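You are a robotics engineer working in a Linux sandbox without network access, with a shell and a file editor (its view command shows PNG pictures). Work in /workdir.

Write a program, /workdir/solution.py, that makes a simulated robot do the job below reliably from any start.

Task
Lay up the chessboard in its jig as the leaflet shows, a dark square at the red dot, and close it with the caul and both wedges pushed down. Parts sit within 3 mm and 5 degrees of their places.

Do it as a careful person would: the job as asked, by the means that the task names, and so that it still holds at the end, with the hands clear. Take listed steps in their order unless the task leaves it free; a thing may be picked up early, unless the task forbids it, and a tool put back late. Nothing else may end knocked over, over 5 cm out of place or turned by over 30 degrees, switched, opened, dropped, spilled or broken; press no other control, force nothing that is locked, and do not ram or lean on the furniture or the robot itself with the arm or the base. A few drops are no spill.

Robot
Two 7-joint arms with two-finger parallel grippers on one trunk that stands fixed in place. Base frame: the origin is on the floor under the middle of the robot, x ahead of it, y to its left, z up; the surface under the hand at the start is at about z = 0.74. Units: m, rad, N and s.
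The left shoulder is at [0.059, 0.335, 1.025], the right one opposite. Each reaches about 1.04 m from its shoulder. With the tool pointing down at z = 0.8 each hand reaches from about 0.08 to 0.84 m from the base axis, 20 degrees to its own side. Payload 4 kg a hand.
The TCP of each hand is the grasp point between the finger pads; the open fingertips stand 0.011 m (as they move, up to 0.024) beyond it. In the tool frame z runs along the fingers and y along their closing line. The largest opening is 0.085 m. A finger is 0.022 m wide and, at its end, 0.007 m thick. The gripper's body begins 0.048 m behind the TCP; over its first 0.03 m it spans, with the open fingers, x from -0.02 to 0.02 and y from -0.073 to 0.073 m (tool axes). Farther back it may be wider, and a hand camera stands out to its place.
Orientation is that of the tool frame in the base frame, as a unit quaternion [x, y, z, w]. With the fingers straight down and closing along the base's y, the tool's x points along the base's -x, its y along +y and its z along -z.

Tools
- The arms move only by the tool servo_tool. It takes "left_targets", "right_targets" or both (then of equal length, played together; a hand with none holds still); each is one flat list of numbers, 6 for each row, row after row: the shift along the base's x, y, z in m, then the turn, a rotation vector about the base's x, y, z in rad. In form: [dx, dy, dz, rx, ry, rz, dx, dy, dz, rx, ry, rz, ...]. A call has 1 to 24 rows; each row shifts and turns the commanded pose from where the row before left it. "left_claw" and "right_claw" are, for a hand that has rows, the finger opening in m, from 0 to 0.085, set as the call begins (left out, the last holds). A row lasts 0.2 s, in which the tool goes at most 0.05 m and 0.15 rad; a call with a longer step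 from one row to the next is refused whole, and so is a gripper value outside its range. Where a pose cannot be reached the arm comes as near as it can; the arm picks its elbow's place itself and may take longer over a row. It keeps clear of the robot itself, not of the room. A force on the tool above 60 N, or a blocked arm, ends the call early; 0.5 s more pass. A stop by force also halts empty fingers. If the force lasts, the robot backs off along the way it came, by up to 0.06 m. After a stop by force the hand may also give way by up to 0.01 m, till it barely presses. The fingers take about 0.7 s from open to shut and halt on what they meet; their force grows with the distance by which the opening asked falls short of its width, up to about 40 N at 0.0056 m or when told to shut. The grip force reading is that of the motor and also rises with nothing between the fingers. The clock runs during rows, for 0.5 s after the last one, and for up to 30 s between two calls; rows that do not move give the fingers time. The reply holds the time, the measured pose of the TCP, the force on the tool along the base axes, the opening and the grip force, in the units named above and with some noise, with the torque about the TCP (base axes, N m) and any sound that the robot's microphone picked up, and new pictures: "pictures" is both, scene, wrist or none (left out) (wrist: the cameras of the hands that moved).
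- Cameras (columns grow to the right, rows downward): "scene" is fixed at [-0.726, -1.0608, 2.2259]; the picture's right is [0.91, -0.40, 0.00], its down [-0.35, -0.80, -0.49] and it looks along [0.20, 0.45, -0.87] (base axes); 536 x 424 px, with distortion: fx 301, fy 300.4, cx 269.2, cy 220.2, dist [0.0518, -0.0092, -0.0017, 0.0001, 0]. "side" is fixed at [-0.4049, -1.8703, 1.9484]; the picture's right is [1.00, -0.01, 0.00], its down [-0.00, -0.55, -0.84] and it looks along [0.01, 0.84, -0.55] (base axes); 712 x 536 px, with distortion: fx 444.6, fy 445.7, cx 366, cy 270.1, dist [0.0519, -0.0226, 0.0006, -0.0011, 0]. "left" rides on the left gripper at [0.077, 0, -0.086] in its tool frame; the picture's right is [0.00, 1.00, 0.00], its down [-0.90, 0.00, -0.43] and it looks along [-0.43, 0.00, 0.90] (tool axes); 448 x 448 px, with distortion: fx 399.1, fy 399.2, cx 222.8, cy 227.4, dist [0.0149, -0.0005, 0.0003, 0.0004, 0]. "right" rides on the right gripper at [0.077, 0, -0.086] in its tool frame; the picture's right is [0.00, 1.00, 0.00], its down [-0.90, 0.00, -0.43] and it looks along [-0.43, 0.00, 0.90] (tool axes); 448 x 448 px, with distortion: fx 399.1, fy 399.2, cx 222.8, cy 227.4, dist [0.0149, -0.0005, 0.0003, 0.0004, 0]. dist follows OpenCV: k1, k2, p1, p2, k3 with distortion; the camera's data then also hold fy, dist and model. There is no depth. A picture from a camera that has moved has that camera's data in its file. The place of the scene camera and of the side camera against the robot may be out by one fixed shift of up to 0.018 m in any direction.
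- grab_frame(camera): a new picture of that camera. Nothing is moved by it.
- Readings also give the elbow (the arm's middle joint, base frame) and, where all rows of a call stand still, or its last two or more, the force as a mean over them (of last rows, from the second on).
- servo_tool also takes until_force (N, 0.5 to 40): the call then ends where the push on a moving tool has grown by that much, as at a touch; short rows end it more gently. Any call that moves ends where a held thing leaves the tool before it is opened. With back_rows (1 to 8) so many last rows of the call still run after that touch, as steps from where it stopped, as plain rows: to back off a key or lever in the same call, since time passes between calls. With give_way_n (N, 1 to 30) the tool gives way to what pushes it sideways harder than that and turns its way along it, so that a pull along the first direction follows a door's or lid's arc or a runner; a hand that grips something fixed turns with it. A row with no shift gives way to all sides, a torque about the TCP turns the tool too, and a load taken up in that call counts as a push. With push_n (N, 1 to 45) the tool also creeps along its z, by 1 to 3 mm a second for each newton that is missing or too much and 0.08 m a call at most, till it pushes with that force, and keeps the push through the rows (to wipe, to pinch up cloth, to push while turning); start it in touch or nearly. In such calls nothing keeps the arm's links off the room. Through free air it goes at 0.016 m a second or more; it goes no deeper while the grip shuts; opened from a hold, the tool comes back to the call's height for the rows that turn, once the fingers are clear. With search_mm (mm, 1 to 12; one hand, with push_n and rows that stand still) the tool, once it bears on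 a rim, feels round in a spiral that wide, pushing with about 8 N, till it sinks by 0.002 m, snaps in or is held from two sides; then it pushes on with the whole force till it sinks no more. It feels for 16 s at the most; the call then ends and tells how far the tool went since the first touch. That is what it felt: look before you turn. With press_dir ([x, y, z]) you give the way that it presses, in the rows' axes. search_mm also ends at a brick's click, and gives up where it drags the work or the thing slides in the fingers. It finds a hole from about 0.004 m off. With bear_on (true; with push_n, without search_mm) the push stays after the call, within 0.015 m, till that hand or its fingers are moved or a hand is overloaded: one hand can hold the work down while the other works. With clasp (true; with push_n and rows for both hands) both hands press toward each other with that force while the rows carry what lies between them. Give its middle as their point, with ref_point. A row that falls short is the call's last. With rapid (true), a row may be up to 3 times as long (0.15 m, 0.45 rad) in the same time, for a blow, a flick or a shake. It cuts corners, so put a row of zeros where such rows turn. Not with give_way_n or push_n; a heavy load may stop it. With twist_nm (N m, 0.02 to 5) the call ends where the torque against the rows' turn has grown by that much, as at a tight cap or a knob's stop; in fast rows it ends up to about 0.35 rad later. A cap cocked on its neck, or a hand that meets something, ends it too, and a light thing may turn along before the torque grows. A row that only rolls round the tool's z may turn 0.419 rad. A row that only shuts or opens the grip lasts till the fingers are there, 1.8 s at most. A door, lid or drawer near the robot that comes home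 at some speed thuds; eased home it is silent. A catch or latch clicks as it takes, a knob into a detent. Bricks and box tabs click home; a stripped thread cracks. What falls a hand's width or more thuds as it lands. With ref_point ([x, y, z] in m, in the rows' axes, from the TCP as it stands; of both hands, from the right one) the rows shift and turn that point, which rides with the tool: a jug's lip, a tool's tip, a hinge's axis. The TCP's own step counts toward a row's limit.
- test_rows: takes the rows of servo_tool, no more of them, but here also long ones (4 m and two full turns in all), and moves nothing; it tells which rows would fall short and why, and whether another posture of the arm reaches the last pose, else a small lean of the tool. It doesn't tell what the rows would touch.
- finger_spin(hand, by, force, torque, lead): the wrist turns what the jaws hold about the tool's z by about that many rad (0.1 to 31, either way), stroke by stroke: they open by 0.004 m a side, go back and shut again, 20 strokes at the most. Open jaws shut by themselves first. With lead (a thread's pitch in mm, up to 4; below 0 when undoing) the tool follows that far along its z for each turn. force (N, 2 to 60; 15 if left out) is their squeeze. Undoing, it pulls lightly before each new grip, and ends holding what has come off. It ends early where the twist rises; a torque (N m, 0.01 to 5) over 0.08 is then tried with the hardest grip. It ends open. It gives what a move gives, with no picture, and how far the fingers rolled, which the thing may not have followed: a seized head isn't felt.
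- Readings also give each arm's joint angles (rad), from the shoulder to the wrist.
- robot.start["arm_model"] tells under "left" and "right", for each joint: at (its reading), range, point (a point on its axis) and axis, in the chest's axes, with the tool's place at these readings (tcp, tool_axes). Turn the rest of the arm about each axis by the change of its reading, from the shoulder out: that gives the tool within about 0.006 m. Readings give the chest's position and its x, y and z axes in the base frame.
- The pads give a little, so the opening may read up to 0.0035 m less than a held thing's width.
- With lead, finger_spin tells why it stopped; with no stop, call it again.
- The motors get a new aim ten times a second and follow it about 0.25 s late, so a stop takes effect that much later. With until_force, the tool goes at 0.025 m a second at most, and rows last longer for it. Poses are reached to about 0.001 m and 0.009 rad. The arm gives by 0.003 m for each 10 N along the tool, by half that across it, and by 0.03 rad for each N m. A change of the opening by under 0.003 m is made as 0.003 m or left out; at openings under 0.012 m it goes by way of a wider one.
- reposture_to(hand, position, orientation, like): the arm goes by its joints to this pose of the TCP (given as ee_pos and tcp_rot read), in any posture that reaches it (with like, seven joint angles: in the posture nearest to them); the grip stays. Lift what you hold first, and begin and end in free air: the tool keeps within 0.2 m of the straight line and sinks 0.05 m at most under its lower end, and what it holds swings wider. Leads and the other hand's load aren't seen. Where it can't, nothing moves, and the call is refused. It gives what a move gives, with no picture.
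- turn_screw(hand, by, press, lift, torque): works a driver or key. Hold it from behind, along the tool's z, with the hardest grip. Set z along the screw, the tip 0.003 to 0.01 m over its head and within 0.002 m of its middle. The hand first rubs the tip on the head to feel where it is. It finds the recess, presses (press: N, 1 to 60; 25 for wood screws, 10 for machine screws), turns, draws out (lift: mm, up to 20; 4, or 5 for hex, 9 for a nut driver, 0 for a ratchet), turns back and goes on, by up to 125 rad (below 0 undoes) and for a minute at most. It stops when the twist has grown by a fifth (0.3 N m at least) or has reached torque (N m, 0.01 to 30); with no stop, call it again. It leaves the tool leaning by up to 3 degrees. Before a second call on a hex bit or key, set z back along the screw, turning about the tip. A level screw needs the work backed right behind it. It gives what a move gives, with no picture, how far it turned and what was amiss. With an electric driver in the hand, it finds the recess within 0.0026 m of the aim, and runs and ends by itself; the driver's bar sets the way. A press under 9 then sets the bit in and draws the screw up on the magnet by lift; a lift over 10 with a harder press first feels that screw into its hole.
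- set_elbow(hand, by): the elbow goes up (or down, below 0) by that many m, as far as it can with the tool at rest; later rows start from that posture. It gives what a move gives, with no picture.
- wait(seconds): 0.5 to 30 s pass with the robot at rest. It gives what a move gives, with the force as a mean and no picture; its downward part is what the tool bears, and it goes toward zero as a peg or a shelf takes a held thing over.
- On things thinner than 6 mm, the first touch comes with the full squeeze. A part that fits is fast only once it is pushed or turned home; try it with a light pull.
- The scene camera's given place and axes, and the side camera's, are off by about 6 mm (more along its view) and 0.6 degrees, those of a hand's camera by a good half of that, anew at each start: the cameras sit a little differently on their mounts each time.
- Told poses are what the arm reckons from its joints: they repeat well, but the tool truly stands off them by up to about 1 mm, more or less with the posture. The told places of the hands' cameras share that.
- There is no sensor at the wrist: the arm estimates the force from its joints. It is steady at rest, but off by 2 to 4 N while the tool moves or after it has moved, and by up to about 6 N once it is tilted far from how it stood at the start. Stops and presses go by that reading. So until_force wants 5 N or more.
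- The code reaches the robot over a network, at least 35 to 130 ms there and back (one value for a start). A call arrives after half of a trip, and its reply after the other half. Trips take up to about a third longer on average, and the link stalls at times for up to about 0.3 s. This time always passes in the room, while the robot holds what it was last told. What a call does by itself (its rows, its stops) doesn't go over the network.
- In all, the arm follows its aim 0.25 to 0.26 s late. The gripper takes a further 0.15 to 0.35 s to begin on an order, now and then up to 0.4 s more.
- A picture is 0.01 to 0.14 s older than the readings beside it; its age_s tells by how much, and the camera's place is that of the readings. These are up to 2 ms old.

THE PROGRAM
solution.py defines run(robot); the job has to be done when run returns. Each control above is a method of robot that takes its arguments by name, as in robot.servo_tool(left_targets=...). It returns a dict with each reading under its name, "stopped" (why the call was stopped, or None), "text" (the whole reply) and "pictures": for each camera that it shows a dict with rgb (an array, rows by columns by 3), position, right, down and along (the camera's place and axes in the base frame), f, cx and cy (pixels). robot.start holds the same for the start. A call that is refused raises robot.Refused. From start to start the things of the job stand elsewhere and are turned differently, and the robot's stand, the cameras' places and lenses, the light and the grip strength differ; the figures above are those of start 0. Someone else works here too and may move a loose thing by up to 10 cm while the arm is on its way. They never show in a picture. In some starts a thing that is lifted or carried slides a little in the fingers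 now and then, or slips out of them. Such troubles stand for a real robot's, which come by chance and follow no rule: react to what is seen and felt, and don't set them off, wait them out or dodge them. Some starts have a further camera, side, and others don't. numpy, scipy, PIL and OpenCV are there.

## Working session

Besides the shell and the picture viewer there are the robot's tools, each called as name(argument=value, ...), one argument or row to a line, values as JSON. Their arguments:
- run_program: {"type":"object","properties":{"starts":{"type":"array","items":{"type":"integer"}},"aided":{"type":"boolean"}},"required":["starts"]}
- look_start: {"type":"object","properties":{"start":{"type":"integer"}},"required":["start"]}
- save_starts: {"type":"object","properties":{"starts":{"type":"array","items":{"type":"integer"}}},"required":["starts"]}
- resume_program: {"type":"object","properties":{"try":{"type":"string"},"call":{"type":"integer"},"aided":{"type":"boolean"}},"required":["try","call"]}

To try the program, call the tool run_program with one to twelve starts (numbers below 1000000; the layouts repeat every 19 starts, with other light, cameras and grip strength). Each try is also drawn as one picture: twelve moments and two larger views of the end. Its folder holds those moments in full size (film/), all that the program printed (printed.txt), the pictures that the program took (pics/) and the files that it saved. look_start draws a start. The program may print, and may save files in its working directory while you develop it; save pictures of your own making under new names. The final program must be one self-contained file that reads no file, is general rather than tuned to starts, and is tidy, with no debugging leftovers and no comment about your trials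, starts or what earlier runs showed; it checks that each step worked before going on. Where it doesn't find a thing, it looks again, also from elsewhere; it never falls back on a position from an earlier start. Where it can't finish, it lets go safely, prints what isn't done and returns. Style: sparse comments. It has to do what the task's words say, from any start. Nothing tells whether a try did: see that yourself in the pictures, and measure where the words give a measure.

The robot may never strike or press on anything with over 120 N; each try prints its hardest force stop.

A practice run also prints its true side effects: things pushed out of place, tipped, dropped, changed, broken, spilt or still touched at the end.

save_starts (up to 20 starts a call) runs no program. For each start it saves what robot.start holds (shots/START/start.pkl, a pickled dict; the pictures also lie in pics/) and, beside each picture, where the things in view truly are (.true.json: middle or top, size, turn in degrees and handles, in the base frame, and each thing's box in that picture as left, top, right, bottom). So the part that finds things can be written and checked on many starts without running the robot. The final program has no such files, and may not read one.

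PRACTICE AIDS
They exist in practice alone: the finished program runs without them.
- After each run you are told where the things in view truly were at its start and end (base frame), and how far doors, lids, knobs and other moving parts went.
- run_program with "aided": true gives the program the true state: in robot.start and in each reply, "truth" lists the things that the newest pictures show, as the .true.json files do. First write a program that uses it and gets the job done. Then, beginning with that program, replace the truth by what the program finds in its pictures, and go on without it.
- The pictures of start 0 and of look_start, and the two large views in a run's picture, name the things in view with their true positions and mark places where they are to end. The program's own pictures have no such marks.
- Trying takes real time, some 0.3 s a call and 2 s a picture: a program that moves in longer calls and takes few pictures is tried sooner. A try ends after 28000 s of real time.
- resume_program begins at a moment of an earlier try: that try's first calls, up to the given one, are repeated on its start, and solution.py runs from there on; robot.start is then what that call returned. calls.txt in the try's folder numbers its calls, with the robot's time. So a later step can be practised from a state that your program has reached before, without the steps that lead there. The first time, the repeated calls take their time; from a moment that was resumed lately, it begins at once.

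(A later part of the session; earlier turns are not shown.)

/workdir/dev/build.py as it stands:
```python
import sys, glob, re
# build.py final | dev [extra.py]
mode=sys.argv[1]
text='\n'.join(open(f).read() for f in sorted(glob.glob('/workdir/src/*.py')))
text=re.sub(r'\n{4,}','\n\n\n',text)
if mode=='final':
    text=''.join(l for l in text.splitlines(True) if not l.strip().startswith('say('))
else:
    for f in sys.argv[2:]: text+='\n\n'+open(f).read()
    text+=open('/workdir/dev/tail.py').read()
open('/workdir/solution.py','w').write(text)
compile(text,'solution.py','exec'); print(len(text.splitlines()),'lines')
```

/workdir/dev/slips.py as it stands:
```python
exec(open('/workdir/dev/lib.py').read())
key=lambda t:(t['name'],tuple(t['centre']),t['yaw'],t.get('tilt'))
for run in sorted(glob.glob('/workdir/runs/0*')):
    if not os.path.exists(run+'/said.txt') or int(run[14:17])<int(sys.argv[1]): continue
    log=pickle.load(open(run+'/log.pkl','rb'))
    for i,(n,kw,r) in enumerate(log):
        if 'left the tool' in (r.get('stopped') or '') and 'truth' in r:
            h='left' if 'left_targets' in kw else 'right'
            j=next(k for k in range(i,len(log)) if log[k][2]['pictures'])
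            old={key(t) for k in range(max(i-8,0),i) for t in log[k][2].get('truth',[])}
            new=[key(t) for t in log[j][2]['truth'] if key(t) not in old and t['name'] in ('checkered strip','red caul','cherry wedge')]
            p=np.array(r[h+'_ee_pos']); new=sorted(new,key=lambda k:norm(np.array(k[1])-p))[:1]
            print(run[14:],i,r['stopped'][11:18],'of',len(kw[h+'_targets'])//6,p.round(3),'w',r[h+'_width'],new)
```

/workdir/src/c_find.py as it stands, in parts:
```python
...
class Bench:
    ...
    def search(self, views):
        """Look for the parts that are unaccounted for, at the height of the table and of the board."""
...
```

run_program(
  starts=[5265,2504,142,209,306,748,2123,2885,977,1360],
  aided=true,
)

```text
start 5265: the program ran to its end; ended at 772 s after 331 calls; force stops 0; side effects: none; picture: runs/024_start5265/film.png
truly, at the start (base frame, m): checkered strip middle [0.618, 0.167, 0.749], turned -92.0 degrees; checkered strip middle [0.635, 0.214, 0.749], turned -90.0 degrees; checkered strip middle [0.652, 0.265, 0.749], turned 90.0 degrees; checkered strip middle [0.665, 0.351, 0.749], turned -62.0 degrees; checkered strip middle [0.603, -0.228, 0.749], turned 88.0 degrees; checkered strip middle [0.403, -0.08, 0.749], turned -11.0 degrees; checkered strip middle [0.457, -0.484, 0.749], turned 95.0 degrees; checkered strip middle [0.515, -0.42, 0.749], turned 90.0 degrees; red caul middle [0.46, 0.412, 0.755], turned 109.0 degrees; cherry wedge middle [0.432, -0.217, 0.761], turned 165.0 degrees; cherry wedge middle [0.678, -0.316, 0.761], turned -52.0 degrees; pointed oak bar middle [0.545, 0.549, 0.749], turned 1.0 degrees
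truly, at the end (base frame, m): checkered strip middle [0.605, 0.004, 0.761], turned 90.0 degrees; checkered strip middle [0.604, -0.02, 0.761], turned -90.0 degrees; checkered strip middle [0.604, 0.028, 0.761], turned -90.0 degrees; checkered strip middle [0.605, -0.092, 0.761], turned 90.0 degrees; checkered strip middle [0.605, 0.052, 0.761], turned 90.0 degrees; checkered strip middle [0.605, -0.068, 0.761], turned -90.0 degrees; checkered strip middle [0.606, -0.044, 0.761], turned 90.0 degrees; checkered strip middle [0.605, 0.076, 0.761], turned -90.0 degrees; red caul middle [0.605, -0.112, 0.767], turned 90.0 degrees; cherry wedge middle [0.553, -0.131, 0.773], turned -90.0 degrees; cherry wedge middle [0.657, -0.131, 0.773], turned -90.0 degrees; pointed oak bar middle [0.545, 0.549, 0.749], turned 1.0 degrees; pointed oak bar middle [0.545, 0.596, 0.749], turned 5.0 degrees; pointed oak bar middle [0.545, 0.643, 0.749], turned -2.0 degrees; pointed oak bar middle [0.66, 0.549, 0.749], turned 3.0 degrees; pointed oak bar middle [0.66, 0.596, 0.749], turned -5.0 degrees
[25] SETBACK the strip has moved
Setback with 0 of 11 parts laid: the strip has moved.
cpu 92 s, calls 332

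start 2504: the program ran to its end; ended at 848 s after 359 calls; force stops 0; side effects: none; picture: runs/024_start2504/film.png
truly, at the start (base frame, m): checkered strip middle [0.648, 0.242, 0.749], turned -103.0 degrees; checkered strip middle [0.662, 0.305, 0.749], turned 91.0 degrees; checkered strip middle [0.497, 0.2, 0.749], turned 11.0 degrees; checkered strip middle [0.606, 0.489, 0.749], turned 82.0 degrees; checkered strip middle [0.696, -0.256, 0.749], turned -91.0 degrees; checkered strip middle [0.481, -0.179, 0.749], turned -153.0 degrees; checkered strip middle [0.708, -0.421, 0.749], turned 5.0 degrees; checkered strip middle [0.495, -0.48, 0.749], turned -30.0 degrees; red caul middle [0.719, 0.398, 0.755], turned 106.0 degrees; cherry wedge middle [0.533, -0.315, 0.761], turned 135.0 degrees; cherry wedge middle [0.618, -0.351, 0.761], turned 61.0 degrees
truly, at the end (base frame, m): checkered strip middle [0.656, 0.102, 0.761], turned 90.0 degrees; checkered strip middle [0.655, 0.078, 0.761], turned -90.0 degrees; checkered strip middle [0.655, 0.126, 0.761], turned -90.0 degrees; checkered strip middle [0.656, 0.054, 0.761], turned 90.0 degrees; checkered strip middle [0.655, -0.018, 0.761], turned 90.0 degrees; checkered strip middle [0.656, 0.006, 0.761], turned 90.0 degrees; checkered strip middle [0.655, 0.03, 0.761], turned -90.0 degrees; checkered strip middle [0.656, -0.042, 0.761], turned 90.0 degrees; red caul middle [0.655, -0.062, 0.767], turned -90.0 degrees; cherry wedge middle [0.707, -0.081, 0.773], turned -90.0 degrees; cherry wedge middle [0.603, -0.081, 0.773], turned -90.0 degrees; pointed oak bar middle [0.595, 0.599, 0.749], turned 1.0 degrees; pointed oak bar middle [0.595, 0.646, 0.749], turned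 5.0 degrees; pointed oak bar middle [0.595, 0.693, 0.749], turned -2.0 degrees; pointed oak bar middle [0.71, 0.599, 0.749], turned 3.0 degrees
[112] SETBACK stopped in row 13 (right hand): the held thing left the tool; the commanded 
Setback with 3 of 11 parts laid: stopped in row 13 (right hand): the held thing left the tool; the commanded pose is now the measured one.
[183] SETBACK stopped in row 11 (right hand): the held thing left the tool; the commanded 
Setback with 5 of 11 parts laid: stopped in row 11 (right hand): the held thing left the tool; the commanded pose is now the measured one.
cpu 102 s, calls 360

start 142: the program ran to its end; ended at 851 s after 341 calls; force stops 0; side effects: none; picture: runs/024_start142/film.png
truly, at the start (base frame, m): checkered strip middle [0.632, 0.095, 0.749], turned -86.0 degrees; checkered strip middle [0.631, 0.152, 0.749], turned 96.0 degrees; checkered strip middle [0.608, 0.221, 0.749], turned 80.0 degrees; checkered strip middle [0.647, 0.314, 0.749], turned -88.0 degrees; checkered strip middle [0.7, -0.281, 0.749], turned 91.0 degrees; checkered strip middle [0.617, -0.332, 0.749], turned 94.0 degrees; checkered strip middle [0.45, -0.436, 0.749], turned 63.0 degrees; checkered strip middle [0.874, -0.46, 0.749], turned 21.0 degrees; red caul middle [0.72, 0.39, 0.755], turned 82.0 degrees; cherry wedge middle [0.545, -0.598, 0.761], turned 1.0 degrees; cherry wedge middle [0.663, -0.541, 0.761], turned 79.0 degrees; pointed oak bar middle [0.595, 0.499, 0.749], turned 1.0 degrees
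truly, at the end (base frame, m): checkered strip middle [0.655, -0.118, 0.761], turned -90.0 degrees; checkered strip middle [0.654, -0.07, 0.761], turned -90.0 degrees; checkered strip middle [0.655, -0.022, 0.761], turned -90.0 degrees; checkered strip middle [0.654, -0.094, 0.761], turned 90.0 degrees; checkered strip middle [0.655, 0.002, 0.761], turned 90.0 degrees; checkered strip middle [0.655, 0.026, 0.761], turned -90.0 degrees; checkered strip middle [0.655, -0.046, 0.761], turned 90.0 degrees; checkered strip middle [0.655, -0.142, 0.761], turned 90.0 degrees; red caul middle [0.654, -0.162, 0.767], turned 90.0 degrees; cherry wedge middle [0.706, -0.181, 0.773], turned -90.0 degrees; cherry wedge middle [0.604, -0.181, 0.773], turned -90.0 degrees; pointed oak bar middle [0.595, 0.499, 0.749], turned 1.0 degrees; pointed oak bar middle [0.595, 0.546, 0.749], turned 5.0 degrees; pointed oak bar middle [0.595, 0.593, 0.749], turned -2.0 degrees; pointed oak bar middle [0.595, 0.64, 0.749], turned 5.0 degrees; pointed oak bar middle [0.71, 0.499, 0.749], turned 3.0 degrees
[218] DRAG strip [ 0.8745 -0.46    0.749 ] [-0.1123 -0.0422  0.    ] right [-0. 22.  0.]
cpu 108 s, calls 342

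start 209: the program ran to its end; ended at 902 s after 373 calls; force stops 0; side effects: none; picture: runs/024_start209/film.png
truly, at the start (base frame, m): checkered strip middle [0.503, 0.142, 0.749], turned -80.0 degrees; checkered strip middle [0.535, 0.218, 0.749], turned -85.0 degrees; checkered strip middle [0.606, 0.27, 0.749], turned 90.0 degrees; checkered strip middle [0.594, 0.348, 0.749], turned 77.0 degrees; checkered strip middle [0.539, -0.201, 0.749], turned 87.0 degrees; checkered strip middle [0.69, -0.255, 0.749], turned 95.0 degrees; checkered strip middle [0.601, -0.316, 0.749], turned -95.0 degrees; checkered strip middle [0.682, -0.387, 0.749], turned -102.0 degrees; red caul middle [0.648, 0.428, 0.755], turned -89.0 degrees; cherry wedge middle [0.461, -0.381, 0.761], turned 56.0 degrees; cherry wedge middle [0.581, -0.467, 0.761], turned -117.0 degrees; leaflet middle [0.874, 0.053, 0.873], turned -78.0 degrees
truly, at the end (base frame, m): checkered strip middle [0.605, -0.068, 0.761], turned -90.0 degrees; checkered strip middle [0.604, 0.004, 0.761], turned 90.0 degrees; checkered strip middle [0.605, -0.02, 0.761], turned -90.0 degrees; checkered strip middle [0.605, 0.028, 0.761], turned -90.0 degrees; checkered strip middle [0.605, -0.092, 0.761], turned 90.0 degrees; checkered strip middle [0.604, 0.052, 0.761], turned 90.0 degrees; checkered strip middle [0.605, 0.076, 0.761], turned -90.0 degrees; checkered strip middle [0.606, -0.044, 0.761], turned 90.0 degrees; red caul middle [0.604, -0.112, 0.767], turned 90.0 degrees; cherry wedge middle [0.553, -0.13, 0.773], turned -90.0 degrees; cherry wedge middle [0.657, -0.131, 0.773], turned -90.0 degrees; pointed oak bar middle [0.545, 0.549, 0.749], turned 1.0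 degrees; pointed oak bar middle [0.545, 0.596, 0.749], turned 5.0 degrees; pointed oak bar middle [0.545, 0.643, 0.749], turned -2.0 degrees; pointed oak bar middle [0.66, 0.549, 0.749], turned 3.0 degrees; pointed oak bar middle [0.66, 0.596, 0.749], turned -5.0 degrees
[223] SETBACK the strip has moved
Setback with 7 of 11 parts laid: the strip has moved.
[291] SETBACK stopped in row 12 (right hand): the held thing left the tool; the commanded 
Setback with 9 of 11 parts laid: stopped in row 12 (right hand): the held thing left the tool; the commanded pose is now the measured one.
[328] STAGING wedge [ 0.5496 -0.289   0.7466] 0 False [ 0.4671 -0.24    0.8178]
cpu 107 s, calls 374

start 306: the program ran to its end; ended at 795 s after 342 calls; force stops 0; side effects: none; picture: runs/024_start306/film.png
truly, at the start (base frame, m): checkered strip middle [0.618, 0.167, 0.749], turned -92.0 degrees; checkered strip middle [0.635, 0.214, 0.749], turned -90.0 degrees; checkered strip middle [0.652, 0.265, 0.749], turned 90.0 degrees; checkered strip middle [0.665, 0.351, 0.749], turned -62.0 degrees; checkered strip middle [0.603, -0.228, 0.749], turned 88.0 degrees; checkered strip middle [0.403, -0.08, 0.749], turned -11.0 degrees; checkered strip middle [0.457, -0.484, 0.749], turned 95.0 degrees; checkered strip middle [0.515, -0.42, 0.749], turned 90.0 degrees; red caul middle [0.46, 0.412, 0.755], turned 109.0 degrees; cherry wedge middle [0.432, -0.217, 0.761], turned 165.0 degrees; cherry wedge middle [0.678, -0.316, 0.761], turned -52.0 degrees; pointed oak bar middle [0.545, 0.549, 0.749], turned 1.0 degrees
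truly, at the end (base frame, m): checkered strip middle [0.604, 0.028, 0.761], turned -90.0 degrees; checkered strip middle [0.605, 0.004, 0.761], turned 90.0 degrees; checkered strip middle [0.605, 0.052, 0.761], turned 90.0 degrees; checkered strip middle [0.605, -0.092, 0.761], turned 90.0 degrees; checkered strip middle [0.605, 0.076, 0.761], turned -90.0 degrees; checkered strip middle [0.605, -0.068, 0.761], turned -90.0 degrees; checkered strip middle [0.605, -0.02, 0.761], turned -90.0 degrees; checkered strip middle [0.606, -0.044, 0.761], turned 90.0 degrees; red caul middle [0.605, -0.112, 0.767], turned 90.0 degrees; cherry wedge middle [0.553, -0.132, 0.773], turned -90.0 degrees; cherry wedge middle [0.658, -0.131, 0.773], turned -90.0 degrees; pointed oak bar middle [0.545, 0.549, 0.749], turned 1.0 degrees; pointed oak bar middle [0.545, 0.596, 0.749], turned 5.0 degrees; pointed oak bar middle [0.545, 0.643, 0.749], turned -2.0 degrees; pointed oak bar middle [0.66, 0.549, 0.749], turned 3.0 degrees; pointed oak bar middle [0.66, 0.596, 0.749], turned -5.0 degrees
[33] SETBACK stopped in row 9 (right hand): the held thing left the tool; the commanded po
Setback with 0 of 11 parts laid: stopped in row 9 (right hand): the held thing left the tool; the commanded pose is now the measured one.
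cpu 96 s, calls 343

start 748: the program ran to its end; ended at 827 s after 353 calls; force stops 0; side effects: none; picture: runs/024_start748/film.png
truly, at the start (base frame, m): checkered strip middle [0.668, 0.105, 0.749], turned 91.0 degrees; checkered strip middle [0.63, 0.153, 0.749], turned -93.0 degrees; checkered strip middle [0.685, 0.236, 0.749], turned 92.0 degrees; checkered strip middle [0.75, 0.415, 0.749], turned -94.0 degrees; checkered strip middle [0.512, -0.291, 0.749], turned 82.0 degrees; checkered strip middle [0.76, -0.378, 0.749], turned -94.0 degrees; checkered strip middle [0.571, -0.595, 0.749], turned -81.0 degrees; checkered strip middle [0.66, -0.492, 0.749], turned -79.0 degrees; red caul middle [0.377, 0.244, 0.755], turned -95.0 degrees; cherry wedge middle [0.512, -0.393, 0.761], turned -75.0 degrees; cherry wedge middle [0.678, -0.315, 0.761], turned 97.0 degrees
truly, at the end (base frame, m): checkered strip middle [0.605, -0.118, 0.761], turned -90.0 degrees; checkered strip middle [0.605, -0.046, 0.761], turned 90.0 degrees; checkered strip middle [0.604, -0.094, 0.761], turned 90.0 degrees; checkered strip middle [0.604, -0.022, 0.761], turned -90.0 degrees; checkered strip middle [0.605, 0.002, 0.761], turned 90.0 degrees; checkered strip middle [0.606, -0.142, 0.761], turned 90.0 degrees; checkered strip middle [0.605, 0.026, 0.761], turned -90.0 degrees; checkered strip middle [0.605, -0.07, 0.761], turned -90.0 degrees; red caul middle [0.604, -0.162, 0.767], turned 90.0 degrees; cherry wedge middle [0.657, -0.181, 0.773], turned -90.0 degrees; cherry wedge middle [0.553, -0.181, 0.773], turned -90.0 degrees; pointed oak bar middle [0.545, 0.499, 0.749], turned 1.0 degrees; pointed oak bar middle [0.545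, 0.546, 0.749], turned 5.0 degrees; pointed oak bar middle [0.545, 0.593, 0.749], turned -2.0 degrees; pointed oak bar middle [0.66, 0.499, 0.749], turned 3.0 degrees; pointed oak bar middle [0.545, 0.64, 0.749], turned 5.0 degrees
[232] SETBACK stopped in row 5 (right hand): the held thing left the tool; the commanded p
Setback with 7 of 11 parts laid: stopped in row 5 (right hand): the held thing left the tool; the commanded pose is now the measured one.
cpu 96 s, calls 354

start 2123: the program ran to its end; ended at 743 s after 326 calls; force stops 0; side effects: none; picture: runs/024_start2123/film.png
truly, at the start (base frame, m): checkered strip middle [0.607, 0.267, 0.749], turned -83.0 degrees; checkered strip middle [0.423, 0.168, 0.749], turned -25.0 degrees; checkered strip middle [0.624, 0.365, 0.749], turned -96.0 degrees; checkered strip middle [0.612, 0.428, 0.749], turned -85.0 degrees; checkered strip middle [0.399, -0.16, 0.749], turned 147.0 degrees; checkered strip middle [0.575, -0.157, 0.749], turned -99.0 degrees; checkered strip middle [0.686, -0.437, 0.749], turned -119.0 degrees; checkered strip middle [0.711, -0.246, 0.749], turned -85.0 degrees; red caul middle [0.59, 0.522, 0.755], turned -122.0 degrees; cherry wedge middle [0.464, -0.284, 0.761], turned 28.0 degrees; cherry wedge middle [0.715, -0.328, 0.761], turned -123.0 degrees
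truly, at the end (base frame, m): checkered strip middle [0.605, 0.152, 0.761], turned 90.0 degrees; checkered strip middle [0.605, 0.176, 0.761], turned -90.0 degrees; checkered strip middle [0.605, 0.128, 0.761], turned -90.0 degrees; checkered strip middle [0.606, 0.104, 0.761], turned 90.0 degrees; checkered strip middle [0.605, 0.08, 0.761], turned -90.0 degrees; checkered strip middle [0.605, 0.056, 0.761], turned 90.0 degrees; checkered strip middle [0.605, 0.008, 0.761], turned 90.0 degrees; checkered strip middle [0.605, 0.032, 0.761], turned -90.0 degrees; red caul middle [0.605, -0.012, 0.767], turned -90.0 degrees; cherry wedge middle [0.657, -0.031, 0.773], turned -90.0 degrees; cherry wedge middle [0.553, -0.031, 0.773], turned -90.0 degrees; pointed oak bar middle [0.545, 0.649, 0.749], turned 1.0 degrees; pointed oak bar middle [0.545, 0.696, 0.749], turned 5.0 degrees; pointed oak bar middle [0.66, 0.649, 0.749], turned 3.0 degrees; pointed oak bar middle [0.545, 0.743, 0.749], turned -2.0 degrees
cpu 97 s, calls 327

start 2885: the program ran to its end; ended at 751 s after 325 calls; force stops 0; side effects: none; picture: runs/024_start2885/film.png
truly, at the start (base frame, m): checkered strip middle [0.493, 0.156, 0.749], turned -89.0 degrees; checkered strip middle [0.546, 0.208, 0.749], turned -91.0 degrees; checkered strip middle [0.664, 0.258, 0.749], turned 94.0 degrees; checkered strip middle [0.57, 0.329, 0.749], turned -88.0 degrees; checkered strip middle [0.545, -0.228, 0.749], turned 92.0 degrees; checkered strip middle [0.595, -0.275, 0.749], turned 90.0 degrees; checkered strip middle [0.646, -0.337, 0.749], turned -93.0 degrees; checkered strip middle [0.619, -0.406, 0.749], turned 84.0 degrees; red caul middle [0.613, 0.375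, 0.755], turned 91.0 degrees; cherry wedge middle [0.482, -0.468, 0.761], turned -143.0 degrees; cherry wedge middle [0.749, -0.486, 0.761], turned -74.0 degrees; pointed oak bar middle [0.545, 0.549, 0.749], turned 1.0 degrees
truly, at the end (base frame, m): checkered strip middle [0.604, -0.044, 0.761], turned 90.0 degrees; checkered strip middle [0.605, -0.068, 0.761], turned -90.0 degrees; checkered strip middle [0.605, -0.092, 0.761], turned 90.0 degrees; checkered strip middle [0.604, -0.02, 0.761], turned -90.0 degrees; checkered strip middle [0.605, 0.052, 0.761], turned 90.0 degrees; checkered strip middle [0.605, 0.028, 0.761], turned -90.0 degrees; checkered strip middle [0.605, 0.004, 0.761], turned 90.0 degrees; checkered strip middle [0.606, 0.076, 0.761], turned -90.0 degrees; red caul middle [0.605, -0.112, 0.767], turned 90.0 degrees; cherry wedge middle [0.656, -0.13, 0.773], turned -90.0 degrees; cherry wedge middle [0.553, -0.131, 0.773], turned -90.0 degrees; pointed oak bar middle [0.545, 0.549, 0.749], turned 1.0 degrees; pointed oak bar middle [0.545, 0.596, 0.749], turned 5.0 degrees; pointed oak bar middle [0.545, 0.643, 0.749], turned -2.0 degrees; pointed oak bar middle [0.66, 0.549, 0.749], turned 3.0 degrees; pointed oak bar middle [0.66, 0.596, 0.749], turned -5.0 degrees
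[287] SETBACK stopped in row 12 (right hand): the held thing left the tool; the commanded 
Setback with 10 of 11 parts laid: stopped in row 12 (right hand): the held thing left the tool; the commanded pose is now the measured one.
cpu 89 s, calls 326

start 977: the program ran to its end; ended at 790 s after 338 calls; force stops 0; side effects: none; picture: runs/024_start977/film.png
truly, at the start (base frame, m): checkered strip middle [0.566, 0.156, 0.749], turned 80.0 degrees; checkered strip middle [0.602, 0.213, 0.749], turned -90.0 degrees; checkered strip middle [0.677, 0.258, 0.749], turned 92.0 degrees; checkered strip middle [0.598, 0.339, 0.749], turned -96.0 degrees; checkered strip middle [0.643, -0.205, 0.749], turned -74.0 degrees; checkered strip middle [0.709, -0.275, 0.749], turned -91.0 degrees; checkered strip middle [0.474, -0.325, 0.749], turned -116.0 degrees; checkered strip middle [0.676, -0.524, 0.749], turned -83.0 degrees; red caul middle [0.697, 0.454, 0.755], turned 53.0 degrees; cherry wedge middle [0.463, -0.414, 0.761], turned -94.0 degrees; cherry wedge middle [0.668, -0.376, 0.761], turned -147.0 degrees; leaflet middle [0.865, -0.005, 0.873], turned -92.0 degrees
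truly, at the end (base frame, m): checkered strip middle [0.605, 0.076, 0.761], turned -90.0 degrees; checkered strip middle [0.606, 0.028, 0.761], turned -90.0 degrees; checkered strip middle [0.605, 0.052, 0.761], turned 90.0 degrees; checkered strip middle [0.605, 0.004, 0.761], turned 90.0 degrees; checkered strip middle [0.605, -0.092, 0.761], turned 90.0 degrees; checkered strip middle [0.606, -0.044, 0.761], turned 90.0 degrees; checkered strip middle [0.605, -0.068, 0.761], turned -90.0 degrees; checkered strip middle [0.605, -0.02, 0.761], turned -90.0 degrees; red caul middle [0.605, -0.112, 0.767], turned -90.0 degrees; cherry wedge middle [0.657, -0.131, 0.773], turned -90.0 degrees; cherry wedge middle [0.554, -0.131, 0.773], turned -90.0 degrees; pointed oak bar middle [0.545, 0.596, 0.749], turned 5.0 degrees; pointed oak bar middle [0.545, 0.643, 0.749], turned -2.0 degrees; pointed oak bar middle [0.66, 0.549, 0.749], turned 3.0 degrees; pointed oak bar middle [0.545, 0.69, 0.749], turned 5.0 degrees
[139] SETBACK the strip has moved
Setback with 4 of 11 parts laid: the strip has moved.
cpu 90 s, calls 339

start 1360: the program ran to its end; ended at 786 s after 334 calls; force stops 0; side effects: none; picture: runs/024_start1360/film.png
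truly, at the start (base frame, m): checkered strip middle [0.685, 0.109, 0.749], turned 83.0 degrees; checkered strip middle [0.596, 0.173, 0.749], turned -88.0 degrees; checkered strip middle [0.612, 0.263, 0.749], turned 74.0 degrees; checkered strip middle [0.389, 0.007, 0.749], turned -149.0 degrees; checkered strip middle [0.577, -0.252, 0.749], turned 86.0 degrees; checkered strip middle [0.592, -0.307, 0.749], turned -95.0 degrees; checkered strip middle [0.605, -0.366, 0.749], turned 86.0 degrees; checkered strip middle [0.663, -0.522, 0.749], turned -171.0 degrees; red caul middle [0.422, 0.346, 0.755], turned -178.0 degrees; cherry wedge middle [0.382, -0.506, 0.761], turned -94.0 degrees; cherry wedge middle [0.571, -0.567, 0.761], turned -23.0 degrees; leaflet middle [0.878, -0.171, 0.873], turned -84.0 degrees; pointed oak bar middle [0.545, 0.499, 0.749], turned 1.0 degrees
truly, at the end (base frame, m): checkered strip middle [0.604, -0.142, 0.761], turned 90.0 degrees; checkered strip middle [0.604, -0.046, 0.761], turned 90.0 degrees; checkered strip middle [0.605, -0.094, 0.761], turned 90.0 degrees; checkered strip middle [0.605, -0.022, 0.761], turned -90.0 degrees; checkered strip middle [0.605, -0.118, 0.761], turned -90.0 degrees; checkered strip middle [0.605, 0.002, 0.761], turned 90.0 degrees; checkered strip middle [0.605, 0.026, 0.761], turned -90.0 degrees; checkered strip middle [0.605, -0.07, 0.761], turned -90.0 degrees; red caul middle [0.604, -0.162, 0.767], turned 90.0 degrees; cherry wedge middle [0.657, -0.181, 0.773], turned -90.0 degrees; pointed oak bar middle [0.545, 0.499, 0.749], turned 1.0 degrees; pointed oak bar middle [0.545, 0.546, 0.749], turned 5.0 degrees; pointed oak bar middle [0.545, 0.593, 0.749], turned -2.0 degrees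; pointed oak bar middle [0.66, 0.499, 0.749], turned 3.0 degrees; pointed oak bar middle [0.545, 0.64, 0.749], turned 5.0 degrees; pointed oak bar middle [0.66, 0.546, 0.749], turned -5.0 degrees
cpu 87 s, calls 335
```

```bash
cd /workdir; python dev/ok.py 024; python dev/slips.py 24 | cut -c1-180; python - <<'E'
import glob,re,numpy as np
for pat in ('runs/021*','runs/024*'):
    out=[]
    for f in sorted(glob.glob(pat+'/said.txt')):
        kind=None
        for l in open(f):
            m=re.search(r'confirmed (\w+)',l)
            if m: kind=m[1]
            if 'in hand' in l and kind=='wedge': out.append(float(l.split('in hand')[1].split()[0]))
    print(pat,sorted(out))
E
grep -h "lies" runs/024*/said.txt | awk '{$1="";print}' | tr -d '[]' | awk '{ if ($4>1.5||$4<-1.5||$5>2||$2>1.8||$2<-1.8) print }' | head -20
```

```text
024_start1360 max mm [1.  0.3 0. ] yaw 0.0 tilt 0 setbacks 0 OK
024_start142 max mm [1.  0.3 0. ] yaw 0.0 tilt 0 setbacks 0 OK
024_start209 max mm [1.  1.3 0. ] yaw 0.0 tilt 0 setbacks 2 OK
024_start2123 max mm [1.  0.3 0. ] yaw 0.0 tilt 0 setbacks 0 OK
024_start2504 max mm [1.  0.3 0. ] yaw 0.0 tilt 180 setbacks 2 OK
024_start2885 max mm [1.  1.3 0. ] yaw 0.0 tilt 0 setbacks 1 OK
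024_start306 max mm [1.  0.7 0. ] yaw 0.0 tilt 0 setbacks 1 OK
024_start5265 max mm [1.  0.3 0. ] yaw 0.0 tilt 0 setbacks 1 OK
024_start748 max mm [1.  0.3 0. ] yaw 0.0 tilt 0 setbacks 1 OK
024_start977 max mm [1.  0.3 0. ] yaw 0.0 tilt 0 setbacks 1 OK
024_start209 291 row 12  of 24 [ 0.553 -0.251  0.839] w 0.0 [('cherry wedge', (0.55, -0.289, 0.747), -62.0, 81)]
024_start2504 112 row 13  of 24 [ 0.67  -0.154  0.826] w 0.0 [('checkered strip', (0.687, -0.189, 0.749), 120.0, 180)]
024_start2504 183 row 11  of 24 [ 0.515 -0.138  0.812] w 0.0 [('checkered strip', (0.501, -0.162, 0.749), -107.0, 0)]
024_start2885 287 row 12  of 24 [ 0.664 -0.317  0.838] w 0.0 [('cherry wedge', (0.685, -0.356, 0.761), -79.0, 0)]
024_start306 33 row 9 ( of 24 [ 0.529 -0.309  0.81 ] w 0.0 [('checkered strip', (0.522, -0.346, 0.749), 118.0, 0)]
024_start748 232 row 5 ( of 24 [ 0.741 -0.369  0.826] w 0.0 [('checkered strip', (0.755, -0.385, 0.749), -97.0, 0)]
runs/021* [0.52, 0.69, 0.7, 0.7, 0.74, 0.74, 0.75, 0.75, 0.77, 0.79, 0.79, 0.8, 0.81, 0.81, 0.81, 0.82, 0.82, 0.82, 0.86, 0.87, 0.87, 0.88, 0.88, 0.93]
runs/024* [0.56, 0.61, 0.66, 0.7, 0.7, 0.71, 0.72, 0.72, 0.75, 0.78, 0.78, 0.78, 0.79, 0.81, 0.86, 0.86, 0.89, 0.91, 0.91, 0.91]
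 lies  119.9 -353. -11.8 51.3
 lies -100.9 -108. -12.3 89.4
 lies -1.4 0.7 1.2 2.1
```

```bash
cd /workdir && python dev/build.py final && cp solution.py dev/final_v2.py && diff dev/final_v1.py solution.py; awk 'length>125' solution.py | wc -l; python -c "
import random; random.seed(5)
print([19*random.randrange(400,52000)+l for l in list(range(3,19))+list(range(0,8))])"
```

```text
1553 lines
986c986
<     return shifted(T, 0.05 * Z + toward_camera * (-0.01 if kind == 'wedge' else 0.035))
---
>     return shifted(T, 0.05 * Z + toward_camera * (-0.03 if kind == 'wedge' else 0.035))
1021,1022c1021,1022
<         """A clear path up, across and down, and the joint angles at its end; or None."""
<         for height in (0.055, 0.08, 0.12, 0.2):
---
>         """A clear path up, across and down, low with a load, and the joint angles at its end; or None."""
>         for height in (0.035, 0.055, 0.08, 0.12, 0.2)[0 if held else 1:]:
1306c1306
<                 return arm.move(route[0], picture=True)
---
>                 return arm.move(route[0], step=0.021, picture=True)
1335c1335
<         """Lower the held part until it bears on what is below."""
---
>         """Lower the held part until it bears on what is below; returns it as it will lie there."""
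1336a1337
>         return let_down(arm.load, self.bench.things())
1338,1339c1339
<     def let_go(self, arm):
<         part = arm.load
---
>     def let_go(self, arm, part):
1430,1431c1430
<                 self.lower(arm)
<                 return self.let_go(arm)
---
>                 return self.let_go(arm, self.lower(arm))
1458c1457
<         part = self.let_go(arm)
---
>         part = self.let_go(arm, set_down(bench))
1490,1491c1489
<             self.lower(arm)
<             self.bench.loose.append(arm.load)
---
>             self.bench.loose.append(self.lower(arm))
0
[783221, 325664, 931252, 454030, 867338, 928899, 819498, 667594, 43711, 587397, 973820, 317713, 815704, 72178, 202918, 148579, 470535, 591661, 314623, 481710, 684669, 134563, 722253, 318067]
```

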